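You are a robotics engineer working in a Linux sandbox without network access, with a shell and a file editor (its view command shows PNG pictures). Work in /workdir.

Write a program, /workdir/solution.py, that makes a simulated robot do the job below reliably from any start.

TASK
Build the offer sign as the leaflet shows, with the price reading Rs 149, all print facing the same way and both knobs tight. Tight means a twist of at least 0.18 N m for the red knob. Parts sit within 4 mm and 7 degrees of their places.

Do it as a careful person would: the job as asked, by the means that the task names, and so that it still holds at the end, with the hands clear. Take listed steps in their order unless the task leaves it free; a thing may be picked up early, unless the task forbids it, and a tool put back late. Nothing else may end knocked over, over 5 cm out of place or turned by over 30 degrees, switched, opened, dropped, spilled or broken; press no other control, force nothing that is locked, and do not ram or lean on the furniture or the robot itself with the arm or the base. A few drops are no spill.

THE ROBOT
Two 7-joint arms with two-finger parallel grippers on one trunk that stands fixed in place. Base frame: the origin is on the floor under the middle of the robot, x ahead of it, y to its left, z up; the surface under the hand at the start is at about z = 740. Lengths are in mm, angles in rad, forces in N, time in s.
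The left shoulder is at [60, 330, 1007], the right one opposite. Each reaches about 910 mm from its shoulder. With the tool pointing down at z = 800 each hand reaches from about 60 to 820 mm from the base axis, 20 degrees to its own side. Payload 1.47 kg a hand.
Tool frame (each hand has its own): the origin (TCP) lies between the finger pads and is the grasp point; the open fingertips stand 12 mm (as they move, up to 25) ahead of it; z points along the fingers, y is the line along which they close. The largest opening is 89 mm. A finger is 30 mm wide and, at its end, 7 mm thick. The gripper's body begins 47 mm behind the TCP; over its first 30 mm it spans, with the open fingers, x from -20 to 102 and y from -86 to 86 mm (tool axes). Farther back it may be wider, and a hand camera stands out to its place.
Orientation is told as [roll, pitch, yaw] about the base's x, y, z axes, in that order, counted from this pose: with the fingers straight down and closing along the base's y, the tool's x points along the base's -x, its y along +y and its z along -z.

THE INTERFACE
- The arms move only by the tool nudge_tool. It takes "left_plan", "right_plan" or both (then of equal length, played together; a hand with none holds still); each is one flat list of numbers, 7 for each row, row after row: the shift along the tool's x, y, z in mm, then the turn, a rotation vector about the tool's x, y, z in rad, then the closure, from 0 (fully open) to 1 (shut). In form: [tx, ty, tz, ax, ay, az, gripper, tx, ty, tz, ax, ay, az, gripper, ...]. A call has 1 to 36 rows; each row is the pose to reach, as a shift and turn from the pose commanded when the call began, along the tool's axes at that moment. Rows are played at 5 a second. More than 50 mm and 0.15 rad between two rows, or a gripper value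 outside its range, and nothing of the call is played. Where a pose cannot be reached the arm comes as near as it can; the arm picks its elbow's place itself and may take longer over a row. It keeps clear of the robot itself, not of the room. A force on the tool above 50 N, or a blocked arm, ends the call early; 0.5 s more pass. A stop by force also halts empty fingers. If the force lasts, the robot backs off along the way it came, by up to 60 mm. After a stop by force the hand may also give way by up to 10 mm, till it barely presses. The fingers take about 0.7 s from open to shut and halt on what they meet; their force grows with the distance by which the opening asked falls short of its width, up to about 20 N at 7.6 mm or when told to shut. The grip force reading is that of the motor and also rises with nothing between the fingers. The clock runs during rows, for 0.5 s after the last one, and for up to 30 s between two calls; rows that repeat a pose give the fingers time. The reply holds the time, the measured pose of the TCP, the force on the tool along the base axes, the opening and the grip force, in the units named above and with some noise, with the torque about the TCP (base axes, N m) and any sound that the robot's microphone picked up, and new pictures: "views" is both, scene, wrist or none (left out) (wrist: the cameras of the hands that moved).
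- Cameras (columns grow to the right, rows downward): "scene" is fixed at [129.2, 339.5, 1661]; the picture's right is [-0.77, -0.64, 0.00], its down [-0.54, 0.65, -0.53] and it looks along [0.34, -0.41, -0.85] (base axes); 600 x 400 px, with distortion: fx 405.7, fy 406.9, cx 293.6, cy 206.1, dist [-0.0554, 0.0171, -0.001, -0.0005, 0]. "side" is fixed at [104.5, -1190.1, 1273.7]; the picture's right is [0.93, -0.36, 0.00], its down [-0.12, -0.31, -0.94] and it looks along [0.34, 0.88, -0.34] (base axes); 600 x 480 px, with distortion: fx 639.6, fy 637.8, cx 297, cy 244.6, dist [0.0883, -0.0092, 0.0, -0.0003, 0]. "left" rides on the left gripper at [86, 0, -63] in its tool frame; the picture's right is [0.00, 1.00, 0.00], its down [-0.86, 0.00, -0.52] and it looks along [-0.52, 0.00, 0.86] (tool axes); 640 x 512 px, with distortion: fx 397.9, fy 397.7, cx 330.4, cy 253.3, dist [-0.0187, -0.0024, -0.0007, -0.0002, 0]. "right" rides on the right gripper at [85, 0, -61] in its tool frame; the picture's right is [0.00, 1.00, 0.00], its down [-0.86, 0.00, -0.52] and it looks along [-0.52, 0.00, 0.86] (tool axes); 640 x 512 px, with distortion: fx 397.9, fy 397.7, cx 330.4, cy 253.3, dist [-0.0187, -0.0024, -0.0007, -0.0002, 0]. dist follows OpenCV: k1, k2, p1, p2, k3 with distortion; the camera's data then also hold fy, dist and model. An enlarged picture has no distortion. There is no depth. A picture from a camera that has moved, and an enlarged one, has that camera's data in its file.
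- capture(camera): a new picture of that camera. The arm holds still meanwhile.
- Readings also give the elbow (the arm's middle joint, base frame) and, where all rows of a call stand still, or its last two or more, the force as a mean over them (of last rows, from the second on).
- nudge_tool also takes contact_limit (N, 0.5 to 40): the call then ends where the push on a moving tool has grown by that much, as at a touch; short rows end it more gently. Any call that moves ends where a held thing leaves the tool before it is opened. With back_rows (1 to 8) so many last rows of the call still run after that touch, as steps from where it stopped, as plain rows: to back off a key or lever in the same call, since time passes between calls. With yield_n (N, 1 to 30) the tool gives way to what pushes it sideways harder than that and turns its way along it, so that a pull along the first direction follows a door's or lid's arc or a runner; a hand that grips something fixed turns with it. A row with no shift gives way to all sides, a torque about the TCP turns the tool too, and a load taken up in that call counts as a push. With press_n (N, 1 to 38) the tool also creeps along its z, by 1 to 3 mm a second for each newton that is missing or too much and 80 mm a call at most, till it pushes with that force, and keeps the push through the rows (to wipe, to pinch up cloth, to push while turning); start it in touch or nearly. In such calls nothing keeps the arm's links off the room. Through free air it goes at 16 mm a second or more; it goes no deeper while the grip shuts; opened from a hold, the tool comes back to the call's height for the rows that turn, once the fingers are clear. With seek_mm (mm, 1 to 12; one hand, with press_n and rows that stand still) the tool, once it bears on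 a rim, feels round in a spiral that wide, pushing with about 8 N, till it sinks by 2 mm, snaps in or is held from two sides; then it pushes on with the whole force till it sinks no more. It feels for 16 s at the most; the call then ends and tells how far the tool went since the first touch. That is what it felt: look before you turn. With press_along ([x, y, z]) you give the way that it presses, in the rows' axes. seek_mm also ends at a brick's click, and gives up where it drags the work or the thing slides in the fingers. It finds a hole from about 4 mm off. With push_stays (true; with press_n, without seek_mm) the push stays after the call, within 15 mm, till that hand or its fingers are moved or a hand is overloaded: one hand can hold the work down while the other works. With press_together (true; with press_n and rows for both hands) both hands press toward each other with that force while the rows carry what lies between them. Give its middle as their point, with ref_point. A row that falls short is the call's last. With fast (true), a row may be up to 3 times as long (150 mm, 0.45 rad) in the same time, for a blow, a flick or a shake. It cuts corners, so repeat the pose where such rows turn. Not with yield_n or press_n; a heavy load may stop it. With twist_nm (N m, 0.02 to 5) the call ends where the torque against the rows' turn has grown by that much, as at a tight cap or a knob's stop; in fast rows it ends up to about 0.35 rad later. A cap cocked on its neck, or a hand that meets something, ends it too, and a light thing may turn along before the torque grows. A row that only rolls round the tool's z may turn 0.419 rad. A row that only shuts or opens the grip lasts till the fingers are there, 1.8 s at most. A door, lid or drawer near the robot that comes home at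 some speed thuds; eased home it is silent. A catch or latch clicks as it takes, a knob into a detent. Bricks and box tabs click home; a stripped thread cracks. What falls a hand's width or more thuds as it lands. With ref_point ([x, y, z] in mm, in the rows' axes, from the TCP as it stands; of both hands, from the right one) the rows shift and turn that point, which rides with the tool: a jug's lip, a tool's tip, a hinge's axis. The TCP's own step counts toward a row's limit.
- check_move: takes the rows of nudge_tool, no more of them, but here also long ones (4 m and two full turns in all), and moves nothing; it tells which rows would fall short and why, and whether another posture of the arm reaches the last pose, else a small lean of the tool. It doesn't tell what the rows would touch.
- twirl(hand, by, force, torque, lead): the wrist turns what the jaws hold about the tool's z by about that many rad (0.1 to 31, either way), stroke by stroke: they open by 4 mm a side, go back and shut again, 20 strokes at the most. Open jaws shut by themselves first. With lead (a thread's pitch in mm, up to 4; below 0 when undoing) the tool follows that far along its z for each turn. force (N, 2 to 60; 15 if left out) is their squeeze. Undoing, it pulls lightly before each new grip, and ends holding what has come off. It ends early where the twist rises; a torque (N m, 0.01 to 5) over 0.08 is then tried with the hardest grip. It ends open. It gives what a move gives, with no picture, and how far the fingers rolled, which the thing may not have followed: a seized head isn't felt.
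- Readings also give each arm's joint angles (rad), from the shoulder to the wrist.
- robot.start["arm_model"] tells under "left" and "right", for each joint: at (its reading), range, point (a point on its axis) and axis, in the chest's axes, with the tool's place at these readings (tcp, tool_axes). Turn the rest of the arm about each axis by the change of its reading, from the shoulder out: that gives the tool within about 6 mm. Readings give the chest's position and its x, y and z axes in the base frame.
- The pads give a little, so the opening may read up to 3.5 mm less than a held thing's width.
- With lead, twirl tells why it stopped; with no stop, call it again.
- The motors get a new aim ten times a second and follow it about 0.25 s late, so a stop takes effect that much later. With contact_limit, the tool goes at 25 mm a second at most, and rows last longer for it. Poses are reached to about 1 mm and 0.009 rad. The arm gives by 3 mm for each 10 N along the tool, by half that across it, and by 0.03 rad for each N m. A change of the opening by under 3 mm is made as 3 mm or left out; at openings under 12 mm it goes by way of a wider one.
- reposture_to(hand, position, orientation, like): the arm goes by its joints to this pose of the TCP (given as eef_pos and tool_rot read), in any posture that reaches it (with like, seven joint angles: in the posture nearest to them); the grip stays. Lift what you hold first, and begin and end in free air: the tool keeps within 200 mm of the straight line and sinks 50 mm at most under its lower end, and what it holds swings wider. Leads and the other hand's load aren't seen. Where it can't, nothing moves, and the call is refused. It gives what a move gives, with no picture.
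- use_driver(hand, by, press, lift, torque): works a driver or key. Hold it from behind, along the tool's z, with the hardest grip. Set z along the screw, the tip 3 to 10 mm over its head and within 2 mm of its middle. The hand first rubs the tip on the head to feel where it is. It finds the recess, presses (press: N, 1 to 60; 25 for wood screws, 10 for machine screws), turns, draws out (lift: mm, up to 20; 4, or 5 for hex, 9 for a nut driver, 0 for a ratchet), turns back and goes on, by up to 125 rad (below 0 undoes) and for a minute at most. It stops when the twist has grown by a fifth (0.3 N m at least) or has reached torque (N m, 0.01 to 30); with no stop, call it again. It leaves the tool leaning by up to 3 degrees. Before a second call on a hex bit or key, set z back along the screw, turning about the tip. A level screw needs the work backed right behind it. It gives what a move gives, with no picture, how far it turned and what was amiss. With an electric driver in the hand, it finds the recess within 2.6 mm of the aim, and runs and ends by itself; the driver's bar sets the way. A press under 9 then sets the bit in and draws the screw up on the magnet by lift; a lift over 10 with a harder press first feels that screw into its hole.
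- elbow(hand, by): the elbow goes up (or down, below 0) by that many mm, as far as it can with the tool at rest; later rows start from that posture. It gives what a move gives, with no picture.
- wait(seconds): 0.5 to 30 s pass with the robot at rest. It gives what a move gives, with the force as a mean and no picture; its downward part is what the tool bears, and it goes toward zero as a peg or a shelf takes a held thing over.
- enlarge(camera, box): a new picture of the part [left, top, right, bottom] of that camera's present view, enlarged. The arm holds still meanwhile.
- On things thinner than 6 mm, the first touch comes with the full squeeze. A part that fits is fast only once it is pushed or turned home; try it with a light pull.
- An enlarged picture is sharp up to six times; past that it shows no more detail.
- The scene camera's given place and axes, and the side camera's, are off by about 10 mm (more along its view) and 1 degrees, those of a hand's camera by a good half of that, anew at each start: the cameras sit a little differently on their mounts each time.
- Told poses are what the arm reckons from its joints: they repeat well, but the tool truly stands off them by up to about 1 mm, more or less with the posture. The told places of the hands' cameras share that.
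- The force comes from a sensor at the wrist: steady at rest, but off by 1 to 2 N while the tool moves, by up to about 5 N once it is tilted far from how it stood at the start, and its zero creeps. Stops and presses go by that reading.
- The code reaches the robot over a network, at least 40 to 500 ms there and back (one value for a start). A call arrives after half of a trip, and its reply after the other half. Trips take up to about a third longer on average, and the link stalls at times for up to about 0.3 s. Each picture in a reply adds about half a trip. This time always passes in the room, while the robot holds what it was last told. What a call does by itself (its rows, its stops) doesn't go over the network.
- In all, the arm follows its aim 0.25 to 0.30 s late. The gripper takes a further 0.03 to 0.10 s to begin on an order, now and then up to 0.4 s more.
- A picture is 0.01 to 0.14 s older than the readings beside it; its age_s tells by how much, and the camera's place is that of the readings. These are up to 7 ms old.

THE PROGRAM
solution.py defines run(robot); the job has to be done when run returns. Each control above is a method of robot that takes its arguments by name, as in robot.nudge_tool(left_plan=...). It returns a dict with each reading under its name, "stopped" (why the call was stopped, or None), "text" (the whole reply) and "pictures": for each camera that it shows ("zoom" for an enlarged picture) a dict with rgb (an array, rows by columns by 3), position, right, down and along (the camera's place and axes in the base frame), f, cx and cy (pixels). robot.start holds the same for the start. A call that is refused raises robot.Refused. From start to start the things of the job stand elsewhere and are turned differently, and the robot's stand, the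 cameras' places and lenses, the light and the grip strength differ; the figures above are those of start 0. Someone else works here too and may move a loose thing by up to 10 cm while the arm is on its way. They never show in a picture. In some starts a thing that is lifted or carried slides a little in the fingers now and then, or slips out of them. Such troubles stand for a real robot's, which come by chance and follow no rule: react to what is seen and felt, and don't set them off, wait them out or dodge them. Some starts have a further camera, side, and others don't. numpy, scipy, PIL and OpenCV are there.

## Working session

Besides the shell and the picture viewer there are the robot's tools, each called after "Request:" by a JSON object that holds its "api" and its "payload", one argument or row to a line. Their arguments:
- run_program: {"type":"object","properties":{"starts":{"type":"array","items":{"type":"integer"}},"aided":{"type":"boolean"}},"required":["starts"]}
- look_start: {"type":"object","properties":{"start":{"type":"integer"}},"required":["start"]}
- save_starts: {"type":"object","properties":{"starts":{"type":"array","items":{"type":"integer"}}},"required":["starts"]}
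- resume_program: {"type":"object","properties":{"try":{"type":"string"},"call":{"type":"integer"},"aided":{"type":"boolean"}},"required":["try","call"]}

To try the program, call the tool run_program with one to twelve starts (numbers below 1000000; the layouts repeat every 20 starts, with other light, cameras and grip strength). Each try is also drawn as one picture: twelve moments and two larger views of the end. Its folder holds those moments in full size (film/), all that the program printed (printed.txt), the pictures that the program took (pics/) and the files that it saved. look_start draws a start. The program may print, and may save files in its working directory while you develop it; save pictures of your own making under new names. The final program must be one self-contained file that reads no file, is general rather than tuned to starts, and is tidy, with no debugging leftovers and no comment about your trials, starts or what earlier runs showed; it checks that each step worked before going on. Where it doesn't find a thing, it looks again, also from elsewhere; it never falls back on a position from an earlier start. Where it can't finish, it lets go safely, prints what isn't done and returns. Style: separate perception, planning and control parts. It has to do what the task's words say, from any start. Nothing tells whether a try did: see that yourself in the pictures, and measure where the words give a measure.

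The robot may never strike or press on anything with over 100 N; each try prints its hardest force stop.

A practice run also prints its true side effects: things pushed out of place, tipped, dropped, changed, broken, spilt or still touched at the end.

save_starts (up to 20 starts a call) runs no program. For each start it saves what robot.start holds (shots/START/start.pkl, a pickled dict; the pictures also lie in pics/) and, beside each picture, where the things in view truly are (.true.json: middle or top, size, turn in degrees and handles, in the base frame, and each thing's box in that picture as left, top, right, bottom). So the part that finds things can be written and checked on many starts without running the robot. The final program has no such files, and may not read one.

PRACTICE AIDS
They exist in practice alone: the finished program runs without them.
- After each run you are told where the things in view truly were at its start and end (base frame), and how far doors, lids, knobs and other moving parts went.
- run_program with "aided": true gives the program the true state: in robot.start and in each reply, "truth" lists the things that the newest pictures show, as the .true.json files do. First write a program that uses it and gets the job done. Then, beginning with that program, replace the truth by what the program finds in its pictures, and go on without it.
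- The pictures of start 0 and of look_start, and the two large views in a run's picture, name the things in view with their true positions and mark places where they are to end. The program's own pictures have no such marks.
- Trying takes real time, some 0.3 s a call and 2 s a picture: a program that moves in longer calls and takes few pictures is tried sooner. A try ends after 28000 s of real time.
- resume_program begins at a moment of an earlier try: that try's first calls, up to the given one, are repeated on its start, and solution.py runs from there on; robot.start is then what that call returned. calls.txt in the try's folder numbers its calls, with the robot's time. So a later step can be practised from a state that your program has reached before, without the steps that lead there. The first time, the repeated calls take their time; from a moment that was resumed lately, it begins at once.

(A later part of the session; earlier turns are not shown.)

```bash
cd /workdir; cat src/a_geom.py src/b_parts.py
```

```text
import copy
import itertools
from dataclasses import dataclass, field
from functools import cached_property

import cv2
import numpy as np
from scipy.linalg import expm
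from scipy.ndimage import gaussian_filter1d
from scipy.optimize import least_squares
from scipy.spatial.transform import Rotation

# =============================================================================
# Geometry
# =============================================================================

EX, EY, EZ = np.eye(3)
TOOL_DOWN = np.diag([-1.0, 1.0, -1.0])


def unit(v):
    v = np.asarray(v, float)
    return v / np.maximum(np.linalg.norm(v, axis=-1, keepdims=True), 1e-12)


def turn(axis, degrees):
    return Rotation.from_rotvec(unit(axis) * np.radians(degrees)).as_matrix()


def pose(position=(0, 0, 0), rotation=np.eye(3)):
    T = np.eye(4)
    T[:3, :3], T[:3, 3] = rotation, position
    return T


def inverse(T):
    return pose(-T[:3, :3].T @ T[:3, 3], T[:3, :3].T)


def apply(T, points):
    return np.asarray(points, float) @ T[:3, :3].T + T[:3, 3]


def shifted(T, by):
    return pose(T[:3, 3] + by, T[:3, :3])


def raised(T, height):
    return shifted(T, height * EZ)


def stepped(T, step):
    """T after a small shift and a turn about its own origin, both in its parent's axes."""
    return pose(T[:3, 3] + step[:3], Rotation.from_rotvec(step[3:]).as_matrix() @ T[:3, :3])


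def difference(T, reference):
    """The step that takes reference to T."""
    spin = Rotation.from_matrix(T[:3, :3] @ reference[:3, :3].T).as_rotvec()
    return np.r_[T[:3, 3] - reference[:3, 3], spin]


def twisted(T, twist):
    """T after a screw motion that is given about the base frame's origin."""
    generator = np.zeros((4, 4))
    generator[:3, :3], generator[:3, 3] = np.cross(np.eye(3), twist[3:]), twist[:3]
    return expm(generator) @ T


def spread(frame, shifts, turns):
    """Six twists that span an uncertainty of so many mm and degrees along a frame's axes."""
    axes, sizes = frame[:3, :3], np.r_[np.ones(3) * shifts, np.ones(3) * np.radians(turns)]
    return np.block([[axes, np.cross(frame[:3, 3], axes.T).T], [np.zeros((3, 3)), axes]]) * sizes


def gap(A, B):
    """Distance in mm and angle in degrees between two poses."""
    step = difference(A, B)
    return np.linalg.norm(step[:3]), np.degrees(np.linalg.norm(step[3:]))


def heading(vector):
    return np.degrees(np.arctan2(vector[1], vector[0]))


def lean(T):
    """Angle in degrees between a pose's z axis and the vertical."""
    return np.degrees(np.arccos(np.clip(T[2, 2], -1, 1)))


def wrap(degrees):
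    return (degrees + 180) % 360 - 180


class Shape:
    """A rigid thing as boxes that hide and collide, and edges that show in pictures.

    A thing that isn't of one tone has marks instead: a tone and the points that show it.
    """

    def __init__(self, tone, symmetry=1):
        self.tone, self.symmetry = tone, symmetry
        self.boxes = np.zeros((0, 2, 3))
        self.edges = np.zeros((0, 13))
        self.marks = None

    def edge(self, a, b, normal, other=None, radius=0.0):
        """An edge between the faces with these normals, or a line on one face."""
        a, b = np.asarray(a, float), np.asarray(b, float)
        count = max(1, int(round(np.linalg.norm(b - a))))
        points = a + (np.arange(count)[:, None] + 0.5) / count * (b - a)
        rest = np.r_[unit(b - a), normal, normal if other is None else other, radius]
        self.edges = np.vstack([self.edges, np.c_[points, np.tile(rest, (count, 1))]])

    def solid(self, low, high):
        self.boxes = np.concatenate([self.boxes, [[low, high]]])

    def box(self, low, high, radius=0.0):
        """A solid box with its twelve, possibly rounded, edges."""
        self.solid(low, high)
        ends = np.array([low, high], float) + [[radius], [-radius]]
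        for k, i, j in ((0, 1, 2), (1, 2, 0), (2, 0, 1)):
            for side_i, side_j in itertools.product((0, 1), repeat=2):
                a, b = ends.copy()
                a[i] = b[i] = ends[side_i, i]
                a[j] = b[j] = ends[side_j, j]
                self.edge(a, b, np.eye(3)[i] * (2 * side_i - 1), np.eye(3)[j] * (2 * side_j - 1), radius)

    def block(self, length, width, bottom, top, radius=0.0, x=0.0):
        self.box((x - length / 2, -width / 2, bottom), (x + length / 2, width / 2, top), radius)

    def outline(self, corners, normal):
        for a, b in zip(corners, np.roll(corners, -1, axis=0)):
            self.edge(a, b, normal)

    def rectangle(self, x, y, z, length, width, up=1):
        corners = [(x + i * length / 2, y + j * width / 2, z) for i, j in ((-1, -1), (1, -1), (1, 1), (-1, 1))]
        self.outline(corners, up * EZ)

    def circle(self, x, z, radius, up=1):
        angles = np.linspace(0, 2 * np.pi, 24, endpoint=False)
        self.outline([(x + radius * np.cos(a), radius * np.sin(a), z) for a in angles], up * EZ)

    def prism(self, sides, radius, bottom, top):
        """An upright regular prism with a corner on the x axis."""
        rays = [turn(EZ, 180 * k / sides) @ EX for k in range(2 * sides + 1)]
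        for k in range(0, 2 * sides, 2):
            a, b, face = radius * rays[k], radius * rays[k + 2], rays[k + 1]
            self.edge(a + top * EZ, b + top * EZ, face, EZ)
            self.edge(a + bottom * EZ, b + bottom * EZ, face, -EZ)
            self.edge(a + bottom * EZ, a + top * EZ, face, turn(EZ, -360 / sides) @ face)

    def rod(self, radius, bottom, top):
        """The two flanks of an upright cylinder."""
        for normal in (EX, EY, -EX, -EY):
            self.edge(bottom * EZ, top * EZ, normal, np.cross(EZ, normal), -radius)

    @cached_property
    def corners(self):
        return box_corners(self.boxes).reshape(-1, 3)

    @cached_property
    def core(self):
        """Points that lie well inside."""
        return np.vstack([lattice(low + np.minimum(3, (high - low) / 2), high - np.minimum(3, (high - low) / 2), 10)
                          for low, high in self.boxes])

    @cached_property
    def skin(self):
        """Points all over the surface."""
        clouds = [(lattice(low, high, 7), low, high) for low, high in self.boxes]
        return np.vstack([cloud[((cloud == low) | (cloud == high)).any(axis=1)] for cloud, low, high in clouds])

    @cached_property
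    def middle(self):
        return (self.boxes.min(axis=(0, 1)) + self.boxes.max(axis=(0, 1))) / 2


def lattice(low, high, spacing):
    """Evenly spread points that fill a box."""
    lines = [np.linspace(a, b, int(np.ceil((b - a) / spacing)) + 1) for a, b in zip(low, high)]
    return np.stack(np.meshgrid(*lines, indexing="ij"), axis=-1).reshape(-1, len(lines))


def box_corners(boxes):
    return boxes[:, np.array(list(itertools.product((0, 1), repeat=3))), [0, 1, 2]]


def hidden(points, eye, boxes, shrink):
    """Which of the points the boxes hide from the eye."""
    low, high = boxes[:, 0] + shrink, boxes[:, 1] - shrink
    rays = points - eye
    slope = 1 / np.where(np.abs(rays) < 1e-9, 1e-9, rays)[:, None]
    near, far = (low - eye) * slope, (high - eye) * slope
    enter, leave = np.minimum(near, far).max(axis=2), np.maximum(near, far).min(axis=2)
    return ((enter < leave) & (enter < 1) & (leave > 0)).any(axis=1)


def distance(points, boxes):
    """The least distance from the points to the boxes, along the boxes' axes; below zero inside."""
    outside = np.maximum(boxes[:, 0] - points[:, None], points[:, None] - boxes[:, 1])
    return outside.max(axis=2).min(initial=np.inf)
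from a_geom import *

# =============================================================================
# The parts. Each has its origin under its middle, z up and its print toward -y.
# =============================================================================

TABLE = 740.0
SPAN = 100.0
PLATE_TOP, SOCKET_TOP, COLLAR_TOP, SHOULDER, RAIL_TOP, STUD_TOP, RIDGE_TOP = 12, 34, 66.6, 147, 157, 168, 173
BLOCK_WIDTHS = {"Rs": 44, "1": 30, "4": 38, "9": 39, "5": 40, "7": 37}
POCKETS = {"Rs": -59.7, "1": -18.6, "4": 19.4, "9": 61.9}
LABEL_Y = -36.1
STARS = np.arange(-60, 61, 30)
# The strokes of each block's print, as lines through points (x, z) of its face.
STROKES = {
    "Rs": [[(-16, 23), (-16, 52), (-6, 52), (-1, 48), (-1, 42), (-6, 38), (-16, 38)], [(-9, 38), (-1, 23)],
           [(14, 39), (10, 41), (6, 38), (7, 34), (14, 30), (15, 26), (10, 23), (6, 25)]],
    "1": [[(0, 18), (0, 59)]],
    "4": [[(-12, 59), (-12, 38), (12, 38)], [(12, 59), (12, 18)]],
    "9": [[(12, 38), (-12, 38), (-12, 59), (12, 59), (12, 18), (-12, 18)]],
    "5": [[(12, 59), (-12, 59), (-12, 38), (12, 38), (12, 18), (-12, 18)]],
    "7": [[(-12, 59), (12, 59), (12, 18)]],
}


def foot_shape():
    shape = Shape("dark")
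    shape.block(250, 100, 0, PLATE_TOP, radius=3)
    for x in (-SPAN, SPAN):
        shape.block(22.8, 22.8, PLATE_TOP, SOCKET_TOP, radius=0.4, x=x)
        shape.rectangle(x, 0, SOCKET_TOP, 16.5, 16.5)
    shape.rectangle(0, LABEL_Y, PLATE_TOP + 0.6, 131, 19.1)
    shape.marks = "dark", lattice((-118, -20, PLATE_TOP), (118, 44, PLATE_TOP), 12)
    return shape


def post_shape():
    shape = Shape(None, symmetry=4)
    shape.block(11.9, 11.9, 0, 135, radius=0.5)
    shape.block(20.8, 20.8, 49.4, 54.6, radius=0.4)
    shape.solid((-2.2, -2.2, 135), (2.2, 2.2, 155))
    shape.rod(3, 136, 154)
    shape.circle(0, 156, 2)
    shape.marks = "white", np.vstack([lattice((-8, -8, 53), (8, 8, 53), 16), lattice((-3, -3, 135), (3, 3, 135), 6)])
    return shape


def price_rail_shape():
    shape = Shape("red")
    shape.block(226, 25.9, 0, 16, radius=0.5)
    for x in (-SPAN, SPAN):
        shape.rectangle(x, 0, 16, 15, 15)
        shape.rectangle(x, 0, 0, 15, 15, up=-1)
    for x in POCKETS.values():
        shape.rectangle(x, 0, 16, 21.5, 11.5)
    return shape


def top_rail_shape():
    shape = Shape("black", symmetry=2)
    shape.block(226, 26, 0, 9.8, radius=0.5)
    shape.block(161, 10, 9.8, 26, radius=0.3)
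    shape.rectangle(0, 0, 26, 156, 4.5)
    for x in (-SPAN, SPAN):
        shape.circle(x, 9.8, 3.5)
    return shape


def block_shape(width):
    shape = Shape("white")
    shape.block(width, 19.9, 10, 66, radius=0.8)
    shape.block(20, 10, 0, 10, radius=0.5)
    return shape


def knob_shape():
    shape = Shape("red", symmetry=10)
    shape.prism(10, 14.06, 5, 16)
    shape.circle(0, 16, 3.3)
    shape.rod(7.8, 0, 5)
    for half in ((13.2, 4.3), (11.0, 8.2), (4.3, 13.2)):
        shape.solid((-half[0], -half[1], 5), (*half, 16))
    shape.solid((-5.5, -5.5, 0), (5.5, 5.5, 5))
    return shape


def poster_shape():
    shape = Shape(None)
    shape.block(150, 1.2, 0, 70)
    shape.edge((-75, -0.6, 52), (75, -0.6, 52), -EY)
    shape.marks = "yellow", lattice((-66, 0, 29), (66, 0, 47), 20)
    return shape


def tray_shape(length, width):
    shape = Shape(None)
    x, y = length / 2, width / 2
    for low, high in (((-x, -y), (x, 4 - y)), ((-x, y - 4), (x, y)), ((-x, -y), (4 - x, y)), ((x - 4, -y), (x, y))):
        shape.solid((*low, 8), (*high, 14))
    return shape


def jaws_shape():
    """The outline of the open fingers as the hand's camera sees it, in the tool frame."""
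    shape = Shape(None)
    shape.solid((-1, -1, -1), (1, 1, 1))
    for side in (1, -1):
        shape.edge((15, 52.6 * side, 3), (15, 52.6 * side, 10), EX, side * EY)
        shape.edge((15, 48.6 * side, 11), (15, 51.6 * side, 11), EX, EZ)
        shape.edge((13, 44.6 * side, 10.55), (-12, 44.6 * side, 10.55), -side * EY, EZ)
        shape.edge((-14, 44.6 * side, 8.5), (-14, 44.6 * side, -3.5), -side * EY, -EX)
    shape.marks = "black", lattice((0, -48, 0), (0, 48, 0), 96)
    return shape


SHAPES = {"jaws": jaws_shape(), "foot": foot_shape(), "post": post_shape(), "price rail": price_rail_shape(),
          "top rail": top_rail_shape(), "knob": knob_shape(), "poster": poster_shape(),
          "block": block_shape(38), **{text: block_shape(width) for text, width in BLOCK_WIDTHS.items()}}


@dataclass(eq=False)
class Body:
    """A thing in the room, the views that it was found in, and whether its front is known."""
    kind: str
    pose: np.ndarray
    shape: Shape = None
    views: list = field(default_factory=list)
    support: float = 0.0
    read: bool = False

    def __post_init__(self):
        self.shape = self.shape or SHAPES[self.kind]

    @property
    def middle(self):
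        return apply(self.pose, self.shape.middle)

    @property
    def centred(self):
        return pose(self.middle, self.pose[:3, :3])

    @property
    def bottom(self):
        return apply(self.pose, self.shape.corners)[:, 2].min()

    @property
    def top(self):
        return apply(self.pose, self.shape.corners)[:, 2].max()


def fingertip(opening):
    """How far the fingertips stand ahead of the TCP."""
    return np.sqrt(55 ** 2 - (opening / 2 - 9) ** 2) - 29.7


def finger_boxes(opening):
    """Both fingers with their links and the palm, in the tool frame."""
    half, tip = opening / 2, fingertip(opening)
    finger = np.array([[(-16, half, tip - 42), (16, half + 7, tip)],
                       [(-9, half + 7, tip - 42), (9, half + 14, tip - 6)],
                       [(-14, half + 1, tip - 62), (14, half + 22, tip - 42)],
                       [(-14, 0.6 * half, tip - 95), (14, 0.74 * half + 53.5, tip - 52)]])
    mirrored = np.sort(finger * (1, -1, 1), axis=1)
    return np.concatenate([finger, mirrored, [[(-22, -54, -80), (22, 54, -47)]]])


def hand_boxes(opening):
    """The whole hand with its wrist and camera, in the tool frame."""
    rest = [[(-38, -54, -150), (38, 54, -80)], [(-45, -45, -290), (45, 45, -150)],
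            [(70, -15, -94), (108, 15, -56)], [(30, -7, -130), (80, 7, -80)], [(-60, -20, -116), (-30, 20, -74)]]
    return np.concatenate([finger_boxes(opening), rest])
```

```bash
cd /workdir; cat src/c_vision.py
```

```text
from b_parts import *

# =============================================================================
# Perception: pictures
# =============================================================================


def ramp(values, low, high):
    return np.clip((values - low) / (high - low), 0, 1)


class Camera:
    """A hand's camera: its told place on the tool, how far it sits off that, and how it shows the table's colour."""

    def __init__(self, picture, tool):
        axes = Rotation.from_matrix(np.c_[picture["right"], picture["down"], picture["along"]])
        self.mount = inverse(tool) @ pose(picture["position"], axes.as_matrix())
        self.error = np.eye(4)
        self.table_colour = None


class View:
    """One picture, without distortion, and what rode on the hand when it was taken."""

    def __init__(self, picture, camera, tool, opening, load=None):
        self.camera, self.tool, self.load = camera, tool, load
        self.screens = [(None, tool, finger_boxes(opening))] + ([(load, load.pose, load.shape.boxes)] if load else [])
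        self.focal, self.centre = picture["f"], np.array([picture["cx"], picture["cy"]])
        rgb = np.ascontiguousarray(picture["rgb"])
        if "dist" in picture:
            lens = np.array([[self.focal, 0, picture["cx"]], [0, picture["fy"], picture["cy"]], [0, 0, 1]])
            ideal = lens.copy()
            ideal[1, 1] = self.focal
            rgb = cv2.undistort(rgb, lens, np.array(picture["dist"], float), None, ideal)
        self.image = cv2.GaussianBlur(rgb.astype(np.float32), (0, 0), 0.8)
        self.told = tool @ camera.mount
        self.tones = {}

    @property
    def pose(self):
        return self.told @ self.camera.error

    def project(self, points):
        """Pixels of base-frame points, and whether each lies in the picture."""
        local = apply(inverse(self.pose), points)
        pixels = self.centre + self.focal * local[..., :2] / np.maximum(local[..., 2:], 1)
        inside = (pixels > 4) & (pixels < np.array(self.image.shape[1::-1]) - 5)
        return pixels, inside.all(axis=-1) & (local[..., 2] > 30)

    def hides(self, points, others, target):
        """Which base-frame points lie behind the fingers, what they hold, or other bodies."""
        eye, result = self.pose[:3, 3], np.zeros(len(points), bool)
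        for body, T, boxes in self.screens + [(body, body.pose, body.shape.boxes) for body in others]:
            if body is not target:
                back = inverse(T)
                result |= hidden(apply(back, points), apply(back, eye), boxes, -0.8)
        return result

    def clear(self):
        """The part of the picture that the fingers and their load leave free."""
        if "clear" not in self.tones:
            mask = np.ones(self.image.shape[:2], np.float32)
            for _, T, boxes in self.screens:
                for corners in box_corners(boxes + [[-2], [2]]):
                    pixels = np.clip(self.project(apply(T, corners))[0], -3e3, 3e3)
                    cv2.fillConvexPoly(mask, cv2.convexHull(pixels.astype(np.int32)), 0)
            self.tones["clear"] = mask
        return self.tones["clear"]

    def tone(self, name):
        """How much each pixel looks like a material, from 0 to 1."""
        if name not in self.tones:
            self.tones[name] = tone_map(self.image, self.camera.table_colour, name).astype(np.float32)
        return self.tones[name]


def sample(image, pixels):
    pixels = pixels.astype(np.float32)
    return cv2.remap(image, pixels[..., 0], pixels[..., 1], cv2.INTER_LINEAR, borderMode=cv2.BORDER_REPLICATE)


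def chroma(colours):
    """Greenness, warmth and brightness, all as logarithms."""
    red, green, blue = np.moveaxis(np.log(colours + 12), -1, 0)
    return green - (red + blue) / 2, red - blue, (red + green + blue) / 3


def table_colour(views):
    """The commonest colour among the greenish greys of some pictures."""
    colours = np.concatenate([view.image[::6, ::6][view.clear()[::6, ::6] > 0] for view in views])
    green, warm, bright = chroma(colours)
    plain = (np.abs(warm + 0.1) < 0.4) & (bright > np.log(55))
    return np.median(colours[plain & (green > np.percentile(green[plain], 50))], axis=0)


def tone_map(image, table, name):
    green, warm, bright = (value - reference for value, reference in zip(chroma(image), chroma(table)))
    if name == "yellow":
        return ramp(green, 0.05, 0.12) * ramp(warm, 0.15, 0.35) * ramp(3 * green - warm, -0.3, -0.15)
    if name == "red":
        return ramp(-green, 0.2, 0.32) * ramp(warm, 0.35, 0.55)
    if name == "wood":
        return ramp(warm, 0.28, 0.4) * ramp(-np.abs(green + 0.04), -0.16, -0.1)
    green = green - 0.04 * ramp(image.mean(axis=2), 205, 235)
    if name == "table":
        return ramp(-np.abs(green), -0.07, -0.03) * ramp(-np.abs(warm), -0.32, -0.2) * ramp(bright, -1.1, -0.9)
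    grey = ramp(-green, 0.03, 0.065) * ramp(green, -0.25, -0.17) * ramp(-warm, -0.42, -0.3)
    if name == "dark":
        return grey * ramp(-bright, -0.3, -0.1)
    if name == "black":
        return ramp(-bright, 0.3, 0.55) * ramp(-warm, -0.32, -0.2) * np.maximum(grey, ramp(-bright, 0.8, 1.0))
    return grey * ramp(bright, -0.5, -0.1)


# =============================================================================
# Perception: fitting a part's edges to pictures
# =============================================================================


def visible_edges(shape, eye, stride=1):
    """Edge points that an eye in the part's frame sees, their directions, their outward sides,
    and which of them lie on the outline."""
    edges = shape.edges[::stride]
    points, along, first, second, radius = edges[:, :3], edges[:, 3:6], edges[:, 6:9], edges[:, 9:12], edges[:, 12:13]
    rays = unit(points - eye)
    facing = [(normal * rays).sum(axis=1) < -0.02 for normal in (first, second)]
    rim = facing[0] ^ facing[1]
    outward = unit(np.cross(along, rays))
    outward *= np.where((outward * (first + second)).sum(axis=1) < 0, -1, 1)[:, None]
    lift = np.where(rim[:, None], outward, unit(first + second))
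    points = points + np.abs(radius) * lift
    seen = np.where(radius[:, 0] < 0, rim, facing[0] | facing[1])
    seen &= ~hidden(points + (0.3 + 0.5 * np.maximum(radius, 0)) * lift - 0.3 * rays, eye, shape.boxes, 0.1)
    rim &= ~hidden(points + 1.5 * outward + 400 * rays, eye, shape.boxes, 0)
    return points[seen], along[seen], outward[seen], rim[seen]


class Edges:
    """A body's edges as one view should show them, and what the picture holds across each."""

    def __init__(self, view, body, T, others, spacing):
        camera = view.pose
        self.view, self.shape = view, body.shape
        self.scale = view.focal / np.linalg.norm(apply(T, body.shape.middle) - camera[:3, 3])
        stride = int(np.ceil(spacing / self.scale))
        points, along, outward, rim = visible_edges(body.shape, apply(inverse(T), camera[:3, 3]), stride)
        points = apply(T, points)
        pixels, keep = view.project(points)
        keep &= ~view.hides(points, others, body)
        self.pixels, self.rim, points = pixels[keep], rim[keep], points[keep]
        local = apply(inverse(camera), points)
        along, outward = (v[keep] @ T[:3, :3].T @ camera[:3, :3] for v in (along, outward))
        along, outward = (v[:, :2] * local[:, 2:] - local[:, :2] * v[:, 2:] for v in (along, outward))
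        self.normals = unit(along[:, ::-1] * (1, -1))
        self.normals *= np.where((self.normals * outward).sum(axis=1) < 0, -1, 1)[:, None]
        pull = np.c_[self.normals, -(self.normals * local[:, :2]).sum(axis=1) / local[:, 2]]
        pull = (view.focal / local[:, 2:] * pull) @ camera[:3, :3].T
        self.slopes = np.c_[pull, np.cross(points, pull)]

    def __len__(self):
        return len(self.pixels)

    def across(self, image, reach):
        lines = self.pixels[:, None] + np.arange(-reach, reach + 1)[:, None] * self.normals[:, None]
        along = 1.5 * self.normals[:, None, ::-1] * (1, -1)
        return sum(sample(image, lines + k * along) for k in (-1, 0, 1)) / 3

    def steps(self, reach):
        """The picture's slope across each edge, and the strength of its peaks from 0 to 1."""
        colours = self.across(self.view.image, reach + 1)
        slope = np.linalg.norm(colours[:, 2:] - colours[:, :-2], axis=2)
        contrast = slope / (colours[:, 1:-1].mean(axis=2) + 30)
        peaks = np.zeros(slope.shape, bool)
        peaks[:, 1:-1] = (slope[:, 1:-1] >= slope[:, 2:]) & (slope[:, 1:-1] > slope[:, :-2])
        return slope, peaks * contrast ** 2 / (contrast ** 2 + 0.1 ** 2)

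    def nearest(self, reach):
        """The offset in pixels and the strength of the picture's edge next to each point."""
        slope, strength = self.steps(reach + 1)
        offsets, rows = np.arange(-reach - 1, reach + 2), np.arange(len(self))
        best = np.clip((strength * np.exp(-2 * (offsets / reach) ** 2)).argmax(axis=1), 1, 2 * reach + 1)
        before, at, after = (slope[rows, best + k] for k in (-1, 0, 1))
        fraction = np.clip(0.5 * (before - after) / np.minimum(before - 2 * at + after, -1e-6), -0.5, 0.5)
        return offsets[best] + fraction, strength[rows, best]

    def merits(self, reach):
        """A function of blur: how well each point would sit at each offset, by edges and by colour."""
        strength = self.steps(reach)[1] * np.where(self.rim, 1.0, 0.5)[:, None]
        if self.shape.tone:
            drop = -np.gradient(self.across(self.view.tone(self.shape.tone), reach), axis=1)
            strength = 0.6 * strength + 1.5 * self.rim[:, None] * drop

        def blurred(blur):
            table = gaussian_filter1d(strength, blur, axis=1, mode="constant") * 2.5 * blur
            return np.clip(table, -0.5, 1.2 if self.shape.tone else 0.8)
        return blurred


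def search(body, views, freedom, others, start, size, random):
    """The best pose within about `size` times the freedom, by narrowing random trials."""
    T = twisted(body.pose, freedom @ start)
    sets = [edges for edges in (Edges(view, body, T, others, 6) for view in views) if len(edges) > 3]
    if not sets:
        return start
    slopes = [edges.slopes @ freedom for edges in sets]
    reaches = [int(np.clip(2.5 * size * np.linalg.norm(slope, axis=1).max(), 4, 80)) for slope in slopes]
    merits = [edges.merits(reach) for edges, reach in zip(sets, reaches)]
    trials = size * random.standard_normal((1500, 6))
    for fineness in (7, 12, 20, 32):
        trials[0] = 0
        total = -0.004 * sum(map(len, sets)) * ((start + trials) ** 2).sum(axis=1)
        for slope, reach, merit in zip(slopes, reaches, merits):
            columns = np.clip(slope @ trials.T + reach + 0.5, 0, 2 * reach).astype(np.intp)
            total += np.take_along_axis(merit(max(0.9, reach / fineness)), columns, axis=1).sum(axis=0)
        best = trials[np.argsort(-total)[:30]]
        scatter = (best - best.mean(axis=0)) / np.sqrt(len(best))
        noise = 0.6 * random.standard_normal((900, 30)) @ scatter + 0.03 * size * random.standard_normal((900, 6))
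        trials = np.vstack([best[:1], best, best[np.arange(900) % 30 // 2] + noise])
    return start + best[:3].mean(axis=0)


def faces(view, T):
    """Whether a view looks at the front of a part with this pose."""
    return unit(view.pose[:3, 3] - T[:3, 3]) @ T[:3, 1] < -0.2


def colour_match(body, T, views, others):
    """How well the views show a body's own colour where it would be, from 0 to 1. The hand shades what it holds."""
    tone, points = body.shape.marks or (body.shape.tone, body.shape.core)
    points, values = apply(T, points), []
    for view in views:
        if view.load is not body and (body.kind != "poster" or faces(view, T)):
            pixels, inside = view.project(points)
            values.extend(sample(view.tone(tone), pixels[None])[0][inside & ~view.hides(points, others, body)])
    return ramp(np.mean([0.65, *values]), 0.2, 0.65)


@dataclass
class Fit:
    """A pose; for each view the share and the count of its edge points; and how well the views fix it."""
    pose: np.ndarray
    shares: list
    counts: list
    colour: float
    information: np.ndarray

    @property
    def support(self):
        return self.colour * np.dot(self.shares, self.counts) / (sum(self.counts) + 10)

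    @property
    def evidence(self):
        """Edge points borne out, less those that are missing."""
        return np.dot(self.colour * np.array(self.shares) - 0.45, self.counts)


def fit(body, views, freedom, others=(), rounds=(1.0, 0.35)):
    """Fits a body to the views. Each view may be off a little, as the arm's readings are."""
    random, state = np.random.default_rng(0), np.zeros(6)
    for size in rounds:
        state = search(body, views, freedom, others, state, size, random)
    play = spread(pose(body.middle), 0.4, 0.1)
    offsets = np.zeros((len(views), 6))
    for width in (2.0, 1.4, 1.0, 0.8):
        T = twisted(body.pose, freedom @ state)
        normal, right, terms, shares, counts = np.eye(6), -state, [], [], []
        for view, offset in zip(views, offsets):
            edges = Edges(view, body, twisted(T, play @ offset), others, 3)
            tolerance = width * max(1.0, 0.25 * edges.scale)
            misses, strength = edges.nearest(int(2 * tolerance + 1)) if len(edges) else np.zeros((2, 0))
            weights = 0.3 * strength / (1 + (misses / tolerance) ** 2) ** 2 / tolerance ** 2
            shared, own = edges.slopes @ freedom, edges.slopes @ play
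            misses_before = misses + own @ offset
            solver = np.linalg.solve(np.eye(6) + own.T * weights @ own, own.T * weights)
            weighed = shared.T * weights - (shared.T * weights @ own) @ solver
            normal, right = normal + weighed @ shared, right + weighed @ misses_before
            terms.append((solver, misses_before, shared))
            worth = np.where(edges.rim, 1.0, 0.4)
            hits = ramp(strength, 0.15, 0.5) * ramp(-np.abs(misses) / tolerance, -2.0, -1.0)
            shares.append(hits @ worth / max(worth.sum(), 1))
            counts.append(worth.sum())
        step = np.linalg.solve(normal, right)
        offsets = [solver @ (misses - shared @ step) for solver, misses, shared in terms]
        state = state + step
    back = np.linalg.inv(freedom)
    T = twisted(body.pose, freedom @ state)
    return Fit(T, shares, counts, colour_match(body, T, views, others), back.T @ (normal - np.eye(6)) @ back)


def follow(body, views, others, frame, shifts, turns, wider=4):
    """Fits a body where it is thought to be, or further off if the pictures clearly say so."""
    near = fit(body, views, spread(frame, shifts, turns), others, (0.6,))
    shifts, turns = (np.where(np.greater_equal(sizes, 1), wider, 1) * sizes for sizes in (shifts, turns))
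    far = fit(body, views, spread(frame, shifts, turns), others)
    return far if far.evidence > near.evidence + 0.03 * sum(near.counts) + 2 else near


# =============================================================================
# Perception: maps of the table
# =============================================================================

CELL = 2.5
MAP_X, MAP_Y = np.arange(200, 1040, CELL), np.arange(-680, 680, CELL)
GRID = np.stack(np.meshgrid(MAP_X, MAP_Y, indexing="ij"), axis=-1)


def layer(view, image, height):
    """A picture drawn onto a level plane."""
    corner = np.array([[0, CELL, MAP_X[0]], [CELL, 0, MAP_Y[0]], [0, 0, height], [0, 0, 1]])
    lens = np.array([[view.focal, 0, view.centre[0]], [0, view.focal, view.centre[1]], [0, 0, 1]])
    mapping = lens @ inverse(view.pose)[:3] @ corner
    drawn = cv2.warpPerspective(image, mapping, GRID.shape[1::-1], flags=cv2.INTER_LINEAR | cv2.WARP_INVERSE_MAP)
    ahead = (GRID - view.pose[:2, 3]) @ view.pose[:2, 2] + (height - view.pose[2, 3]) * view.pose[2, 2] > 0
    return drawn * (ahead if drawn.ndim == 2 else ahead[..., None])


def tone_slice(views, tone, height):
    """How much the views agree that a material fills each cell of a level plane."""
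    seen = sum(layer(view, view.clear(), height) for view in views)
    votes = sum(layer(view, view.clear() * view.tone(tone), height) for view in views)
    return (votes / (seen + 0.1)) ** 2


def rectangle_kernel(length, width, yaw, border):
    """Weights that average over a turned rectangle, less its surroundings."""
    reach = int((np.hypot(length, width) / 2 + border) / CELL) + 1
    x, y = np.mgrid[-reach:reach + 1, -reach:reach + 1] * CELL
    c, s = np.cos(np.radians(yaw)), np.sin(np.radians(yaw))
    outside = np.maximum(np.abs(c * x + s * y) - length / 2, np.abs(c * y - s * x) - width / 2)
    inner, outer = ramp(-outside, -1, 1), ramp(outside, 1, 3) * ramp(-outside, -border - 1, -border + 1)
    return (inner / inner.sum() - outer / outer.sum()).astype(np.float32)


def peaks(scores, least, apart, most):
    """The cells of a map's highest peaks."""
    scores, found = scores.copy(), []
    while len(found) < most and scores.max() > least:
        cell = np.unravel_index(scores.argmax(), scores.shape)
        found.append(cell)
        cv2.circle(scores, (int(cell[1]), int(cell[0])), int(apart / CELL), -1, -1)
    return found


def rectangles(plane, length, width, least, most):
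    """Places and headings at which a map shows a rectangle."""
    rows, columns = np.nonzero(plane > least)
    if not len(rows):
        return []
    crop = np.s_[max(rows.min() - 8, 0):rows.max() + 9, max(columns.min() - 8, 0):columns.max() + 9]
    yaws = np.arange(0, 180, 5 if length > 100 else 15 if length > width else 180)
    scores = np.array([cv2.filter2D(plane[crop], -1, rectangle_kernel(length, width, yaw, 10),
                                    borderType=cv2.BORDER_CONSTANT) for yaw in yaws])
    cells = peaks(scores.max(axis=0), least, 0.45 * length + 6, most)
    return [(GRID[crop][cell], yaws[scores[:, cell[0], cell[1]].argmax()]) for cell in cells]


def map_values(plane, points):
    cells = (np.asarray(points)[..., :2] - (MAP_X[0], MAP_Y[0])) / CELL + 0.5
    cells = np.clip(cells, 0, np.array(plane.shape) - 1).astype(int)
    return plane[cells[..., 0], cells[..., 1]]
```

```bash
cd /workdir; cat src/d_find.py
```

```text
from c_vision import *

# =============================================================================
# Perception: the foot, and the cameras' places on the hands
# =============================================================================


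def level(T, height=TABLE):
    """The upright pose at T's place and heading."""
    return pose((*T[:2, 3], height), turn(EZ, heading(T[:3, 0])))


def foot_sightings(view, others=()):
    """Fits of the foot to one picture, wherever it shows a yellow label on a dark plate."""
    dark, found = tone_slice([view], "dark", TABLE + PLATE_TOP), []
    for place, yaw in rectangles(tone_slice([view], "yellow", TABLE + PLATE_TOP), 131, 19, 0.25, 4):
        for angle in (yaw, yaw + 180):
            T = pose((*place, TABLE), turn(EZ, angle)) @ pose((0, -LABEL_Y, 0))
            plate = apply(T, np.mgrid[-100:101:20, -15:41:14, 0:1].reshape(3, -1).T)
            if map_values(dark, plate).mean() > 0.45:
                body = Body("foot", T)
                result = fit(body, [view], spread(body.centred, (6, 6, 12), (1, 1, 3)), others)
                if result.support > 0.6 and abs(result.pose[2, 3] - TABLE) < 25 and lean(result.pose) < 4:
                    found.append((view, result))
    return found


def agreeing(sightings):
    """The best-supported group of sightings that put the foot in one place."""
    groups = [[other for other in sightings if np.all(np.less(gap(other[1].pose, one.pose), (32, 6)))]
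              for _, one in sightings]
    return max(groups, key=lambda group: sum(result.support ** 4 for _, result in group), default=[])


def jaw_sighting(views):
    """A fit of the open fingers, which stay sharp in the mean of one camera's pictures."""
    view = copy.copy(views[0])
    view.image, view.screens = np.mean([other.image for other in views], axis=0), []
    return view, fit(Body("jaws", view.tool), [view], spread(view.tool, 5, 0.5), rounds=(1.0, 0.6, 0.25))


def calibrate(camera, sightings, views):
    """Works out how a camera really sits on its hand, from sightings of the foot and of its own fingers.

    Returns the foot's pose, or None if the views disagree.
    """
    def record(view, result):
        frame = spread(result.pose, 1, np.degrees(1))
        doubt = np.linalg.inv(frame.T @ result.information @ frame + np.diag([1e-3] * 3 + [100] * 3))
        doubt += np.diag([0.3] * 3 + [0.001] * 3) ** 2
        return view, inverse(view.pose) @ result.pose, np.linalg.cholesky(np.linalg.inv(doubt)).T

    def miss(x, anchor, view, seen, weight):
        return weight @ difference(inverse(anchor) @ view.told @ stepped(np.eye(4), x[:6]) @ seen, np.eye(4))

    def misfit(x):
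        return np.concatenate([*(miss(x, stepped(guess, x[6:]), *entry) for entry in records),
                               *(miss(x, entry[0].tool, *entry) for entry in jaws),
                               x / ([10] * 3 + [0.02] * 3 + [50, 50, 1, 0.002, 0.002, 0.2])])

    records = [record(*sighting) for sighting in sightings]
    jaws = [record(view, result) for view, result in [jaw_sighting(views)] if result.shares[0] > 0.85]
    while len(records) >= 3:
        guess = level(records[-1][0].told @ records[-1][1])
        x = least_squares(misfit, np.zeros(12), loss="soft_l1", f_scale=2, x_scale=([1] * 3 + [0.003] * 3) * 2).x
        misses = np.linalg.norm(misfit(x).reshape(-1, 6), axis=1)[:len(records)]
        if misses.max() < 6:
            camera.error = stepped(np.eye(4), x[:6])
            return level(stepped(guess, x[6:]))
        del records[misses.argmax()]
    return None


# =============================================================================
# Perception: finding loose parts
# =============================================================================

ROLLS = [turn(EX, angle) for angle in (0, 40, -40, 90, -90, 180)]
FLAT = [turn(EZ, way) @ turn(EX, 90 - rise) for way in (90, -90) for rise in (0, 30)]
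# For each kind: the tone, height, length and width of what shows from above, and the attitudes that show so.
OUTLINES = {
    "price rail": [("red", 16, 226, 26, ROLLS)],
    "top rail": [("black", 16, 226, 26, ROLLS)],
    "knob": [("red", 16, 25, 25, [np.eye(3), turn(EX, 180)]),
             ("red", 22, 26, 14, [turn(EX, 90), turn(EX, -90)])],
    "block": [("white", 65, 38, 20, [np.eye(3), turn(EX, 180)]),
              ("white", 20, 58, 38, FLAT),
              ("white", 37, 58, 20, [turn(EY, 90), turn(EY, -90)])],
    "post": [("white", 58, 20, 20, [turn(EZ, yaw) for yaw in (0, 30, 60)]),
             ("white", 14, 140, 12, [turn(EY, 93), turn(EY, -93)])],
    "poster": [("yellow", 45, 150, 14, [np.eye(3), turn(EZ, 180)])],
}


def resting(shape, rotation, place, floor):
    """The pose in which a shape with this attitude has its middle over the place and rests on the floor."""
    middle = rotation @ shape.middle
    return pose((*(place[:2] - middle[:2]), floor - (shape.corners @ rotation[2]).min()), rotation)


def best_views(body, views, others, count):
    """The views that show most of a body, and largest."""
    points, merits = apply(body.pose, body.shape.core), []
    for view in views:
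        inside = view.project(points)[1] & (body.kind != "poster" or faces(view, body.pose))
        share = (inside & ~view.hides(points, others, body)).mean() if inside.any() else 0
        merits.append((share > 0.3) * share ** 2 / np.linalg.norm(body.middle - view.pose[:3, 3]))
    return [views[k] for k in np.argsort(merits)[::-1][:count] if merits[k] > 0]


def rests(body, others, table):
    """Whether a body lies on the table, or may lie on a tray or on another body."""
    under = table.raised + sum(map(footprint, others))
    borne = map_values(under, apply(body.pose, body.shape.skin)).any()
    return -4 < body.bottom - TABLE < (30 if borne else 6)


def best_guess(guesses, views, others, table):
    """Fits each guess roughly and the better ones closely, and returns the best that rests on something."""
    kind = guesses[0].kind
    views = max((best_views(guess, views, others, 4) for guess in guesses[:2]), key=len)
    if len(views) < 2:
        return None
    turns = np.array((12, 4, 4) if "rail" in kind else (3, 1, 5) if kind == "poster" else (10, 10, 10))
    for shifts, share, rounds, keep in ((5, 1, (1.0,), 3), (2, 0.4, (1.0, 0.35), 1)):
        fits = [(fit(guess, views, spread(guess.centred, shifts, share * turns), others, rounds), guess.shape)
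                for guess in guesses]
        guesses = [Body(kind, result.pose, shape, views, result.support)
                   for result, shape in sorted(fits, key=lambda pair: -pair[0].evidence)]
        guesses = [guess for guess in guesses if guess.support > 0.3 and rests(guess, others, table)][:keep]
        if guesses and kind == "block":
            guesses += [Body(kind, guesses[0].pose, SHAPES[text]) for text in ("1", "Rs")]
    return guesses[0] if guesses else None


def overlaps(body, other):
    return distance(apply(inverse(other.pose) @ body.pose, body.shape.core), other.shape.boxes) < 0


def detect(kind, views, others, table):
    """All parts of a kind that the views show on the table apart from the other bodies, the surest first."""
    found = []
    for tone, height, length, width, attitudes in OUTLINES[kind]:
        known, plane = [*others, *sure(found)], tone_slice(views, tone, TABLE + height) * table.open
        for other in known:
            if other.bottom < TABLE + height < other.top + 12 and other.kind != "foot":
                plane *= 1 - cv2.dilate(footprint(other), disc(3))
        for place, yaw in rectangles(plane, length, width, 0.25, 10):
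            guesses = [Body(kind, resting(SHAPES[kind], turn(EZ, yaw) @ attitude, place, TABLE + floor))
                       for attitude in attitudes for floor in ((2, 14) if "rail" in kind and attitude[2, 2] == 1 else (5,))]
            found += filter(None, [best_guess(guesses, views, known, table)])
    kept = []
    for body in sorted(found, key=lambda body: -body.support):
        if not any(overlaps(body, other) or overlaps(other, body) for other in [*others, *kept]):
            kept.append(body)
    return kept


def sure(bodies):
    return [body for body in bodies if body.support > 0.7]


# =============================================================================
# Perception: print
# =============================================================================

HALF_TURN = pose(rotation=turn(EZ, 180))


def face_picture(body, view, others, xs, y, zs):
    """A body's front as a view shows it, or None if it is hidden, far off or seen too obliquely."""
    x, z = np.meshgrid(xs, zs)
    points = apply(body.pose, np.stack([x, np.full(x.shape, y), z], axis=-1))
    eye = apply(inverse(body.pose), view.pose[:3, 3]) - (0, y, zs.mean())
    pixels, inside = view.project(points)
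    if (-eye[1] / (eye @ eye) < 1 / 1000 or not inside.all()
            or view.hides(points[2:-2:3, 2:-2:3].reshape(-1, 3), others, body).mean() > 0.22):
        return None
    return sample(view.image, pixels)


def glyph(text):
    """A block's face at one pixel to the mm."""
    half = BLOCK_WIDTHS[text] // 2 - 2
    canvas = np.ones((53 * 4, (2 * half + 1) * 4), np.float32)
    for stroke in STROKES[text]:
        cv2.polylines(canvas, [(np.array(stroke) + (half, -12)) * 4 + 2], False, 0, 14 if text == "Rs" else 21)
    return cv2.GaussianBlur(cv2.resize(canvas, None, fx=0.25, fy=0.25, interpolation=cv2.INTER_AREA), (0, 0), 1.2)


def read_block(body, views, others):
    """What a block's front says: a text, "" if it is blank, or None if no view tells."""
    scores = []
    for view in views:
        face = face_picture(body, view, others, np.arange(-24.0, 25), -10, np.arange(9.0, 68))
        if face is not None:
            grey = np.ascontiguousarray(face[..., 1])
            ink = 1 - np.percentile(grey[15:50, 12:37], 6) / np.median(grey[15:50, 12:37].max(axis=0))
            matches = [cv2.matchTemplate(grey, glyph(text), cv2.TM_CCOEFF_NORMED) for text in STROKES]
            scores.append([(ink > 0.2) * match[:, match.shape[1] // 2 - 4:][:, :9].max() for match in matches])
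    if not scores:
        return None
    best = max(scores, key=max)
    second, first = np.argsort(best)[-2:]
    if best[first] > 0.68 and best[first] > best[second] + 0.04:
        return list(STROKES)[first]
    return "" if best[first] < 0.45 else None


def read_rail(body, views, others):
    """The rail's name if stars show on its front, "" if that is plain, or None if no view tells."""
    strengths = []
    for view in views:
        face = face_picture(body, view, others, np.arange(-75.0, 76), -13, np.arange(3.0, 13))
        if face is not None and np.median(tone_map(face, view.camera.table_colour, "red")) > 0.5:
            line = gaussian_filter1d(chroma(face)[0][2:-2].mean(axis=0), 2)
            strengths.append(np.median(line[STARS + 75] - (line[STARS + 63] + line[STARS + 87]) / 2))
    return None if not strengths else "price rail" if max(strengths) > 0.08 else ""


# =============================================================================
# Perception: the table and what else stands on it
# =============================================================================


def disc(radius):
    return cv2.getStructuringElement(cv2.MORPH_ELLIPSE, (2 * int(radius / CELL) + 1,) * 2)


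def footprint(body):
    """The map cells under a body."""
    mask = np.zeros(GRID.shape[:2], np.uint8)
    cells = (apply(body.pose, body.shape.corners)[:, :2] - GRID[0, 0]) / CELL + 0.5
    return cv2.fillConvexPoly(mask, cv2.convexHull(cells[:, ::-1].astype(np.int32)), 1)


def patches(mask, least):
    """The outlines of a mask's patches that cover at least so many square mm."""
    outlines = cv2.findContours(mask.astype(np.uint8), cv2.RETR_EXTERNAL, cv2.CHAIN_APPROX_SIMPLE)[0]
    return [outline for outline in outlines if cv2.contourArea(outline) * CELL ** 2 > least]


class Table:
    """Maps of the table: where it is bare, where parts may lie, its trays, and the clutter on it."""

    def __init__(self, views, foot):
        plain, wood = tone_slice(views, "table", TABLE), tone_slice(views, "wood", TABLE + 10)
        cores = patches(cv2.morphologyEx(np.uint8(plain > 0.25), cv2.MORPH_OPEN, disc(12)), 1e4)
        top = cv2.fillConvexPoly(np.zeros(plain.shape, np.uint8), cv2.convexHull(np.vstack(cores)), 1)
        self.bare = top & (cv2.dilate(footprint(foot), disc(8)) | (plain > 0.04))
        self.trays = []
        for outline in patches(cv2.morphologyEx(np.uint8(wood > 0.16), cv2.MORPH_OPEN, disc(3)) & top, 1.5e4):
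            (column, row), (length, width), angle = cv2.minAreaRect(outline)
            place = pose((*(GRID[0, 0] + CELL * np.array([row, column])), TABLE), turn(EZ, 90 - angle))
            self.trays.append(Body("tray", place, tray_shape(CELL * length, CELL * width)))
        self.raised = sum(map(footprint, self.trays), np.zeros_like(top))
        seen = sum(layer(view, view.clear(), TABLE) for view in views) > 0.5
        clutter = np.maximum.accumulate(top, axis=0) & seen & (self.bare + self.raised == 0)
        clutter = cv2.morphologyEx(cv2.morphologyEx(clutter, cv2.MORPH_CLOSE, disc(6)), cv2.MORPH_OPEN, disc(30))
        self.open = top & (cv2.dilate(clutter, disc(25)) == 0)
        clouds = []
        for height in np.arange(TABLE + 20, TABLE + 340, 20):
            clutter &= cv2.morphologyEx(np.uint8(tone_slice(views, "table", height) < 0.04), cv2.MORPH_CLOSE, disc(20))
            clouds.append(np.pad(GRID[::5, ::5][clutter[::5, ::5] > 0], ((0, 0), (0, 1)), constant_values=height))
        self.clutter = np.vstack(clouds)


# =============================================================================
# Perception: what is known of the scene
# =============================================================================

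# How many parts of each kind there are, and how well pictures must bear one out.
KIT = {"price rail": (1, 0.6), "top rail": (1, 0.6), "poster": (1, 0.6), "block": (6, 0.42), "post": (2, 0.55),
       "knob": (2, 0.55)}


def family(kind):
    return "block" if kind in BLOCK_WIDTHS else kind


class Scene:
    """The table, the foot with the parts that are fitted to it, and the loose parts."""

    def __init__(self):
        self.table = self.foot = None
        self.fitted, self.loose = [], []
        self.counted = False

    def bodies(self, *apart_from):
        return [body for body in (self.foot, *self.fitted, *self.loose) if body and body not in apart_from]

    def obstacles(self, *apart_from):
        """Points of all that a hand has to keep off. Until the parts are found, a post may stand anywhere."""
        clouds = [] if self.counted else [lattice((200, -650, TABLE + 165), (900, 650, TABLE + 165), 25)]
        if self.table:
            bodies = self.table.trays + self.bodies(*apart_from)
            clouds += [self.table.clutter] + [apply(body.pose, body.shape.skin) for body in bodies]
        return np.vstack(clouds)

    def room(self, *apart_from):
        """A map of the distance to the nearest thing or edge on the table."""
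        taken = sum(map(footprint, self.bodies(*apart_from)), self.table.raised)
        return CELL * cv2.distanceTransform(self.table.bare & (taken == 0), cv2.DIST_L2, 5)

    def move_sign(self, foot):
        for body in self.fitted:
            body.pose = foot @ inverse(self.foot.pose) @ body.pose
        self.foot.pose = foot

    def follow_sign(self, views, wider=4):
        """Updates the foot's pose from new views, and tells whether they show it."""
        result = follow(self.foot, views, self.bodies(), self.foot.centred, (2, 2, 0.3), (0.1, 0.1, 1), wider)
        if result.support > 0.5:
            self.move_sign(level(result.pose))
        return result.support > 0.5

    def follow_part(self, part, views):
        """Updates a loose part's pose from views of which the last is new, and tells whether that shows it."""
        result = follow(part, views, self.bodies(), part.centred, 1.5, (2, 1, 1) if "rail" in part.kind else 2, 3)
        seen = result.shares[-1] > 0.45 and colour_match(part, result.pose, views[-1:], self.bodies()) > 0.45
        if seen:
            part.pose, part.views = result.pose, views
        return seen

    def take_stock(self, views, spare=None):
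        """Forgets the loose parts that the views show to be gone, and looks in them for the missing ones."""
        for part in list(self.loose):
            clear = best_views(part, views, self.bodies(), 3)
            if len(clear) > 1 and fit(part, clear, spread(part.centred, 1.5, 1.5), self.bodies(), (1.0,)).support < 0.4:
                self.loose.remove(part)
        for kind, (count, least) in KIT.items():
            missing = count - sum(family(body.kind) == kind for body in [*self.bodies(), *filter(None, [spare])])
            if missing > 0:
                for part in detect(kind, views, self.bodies(), self.table)[:missing]:
                    if part.support > least:
                        part.read = kind not in ("block", "price rail")
                        self.loose.append(part)
        self.counted = True

    def study(self, part, views):
        """Tells from the views which side of a block or the price rail is its front, and what a block says.

        A part of which only the back shows is turned round in the mind, and stays unread.
        """
        others = self.bodies(part)
        if part.kind == "block":
            flipped = resting(part.shape, part.pose[:3, :3] @ turn(EY, 180), part.middle, part.bottom)
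            better = best_guess([part, Body("block", flipped, part.shape)], views, others, self.table)
            if better:
                part.pose, part.shape, part.views = better.pose, better.shape, better.views
        sides = [Body(part.kind, part.pose @ way, part.shape) for way in (np.eye(4), HALF_TURN)]
        prints = [(read_block if part.kind == "block" else read_rail)(side, views, others) for side in sides]
        if prints[1] and not prints[0] or prints == ["", None]:
            part.pose, prints = sides[1].pose, prints[::-1]
        if prints[0] and not prints[1]:
            part.kind, part.shape, part.read = prints[0], SHAPES[prints[0]], True
            part.pose = fit(part, part.views, spread(part.centred, 1.5, 1.5), others, (1.0,)).pose
        return prints
```

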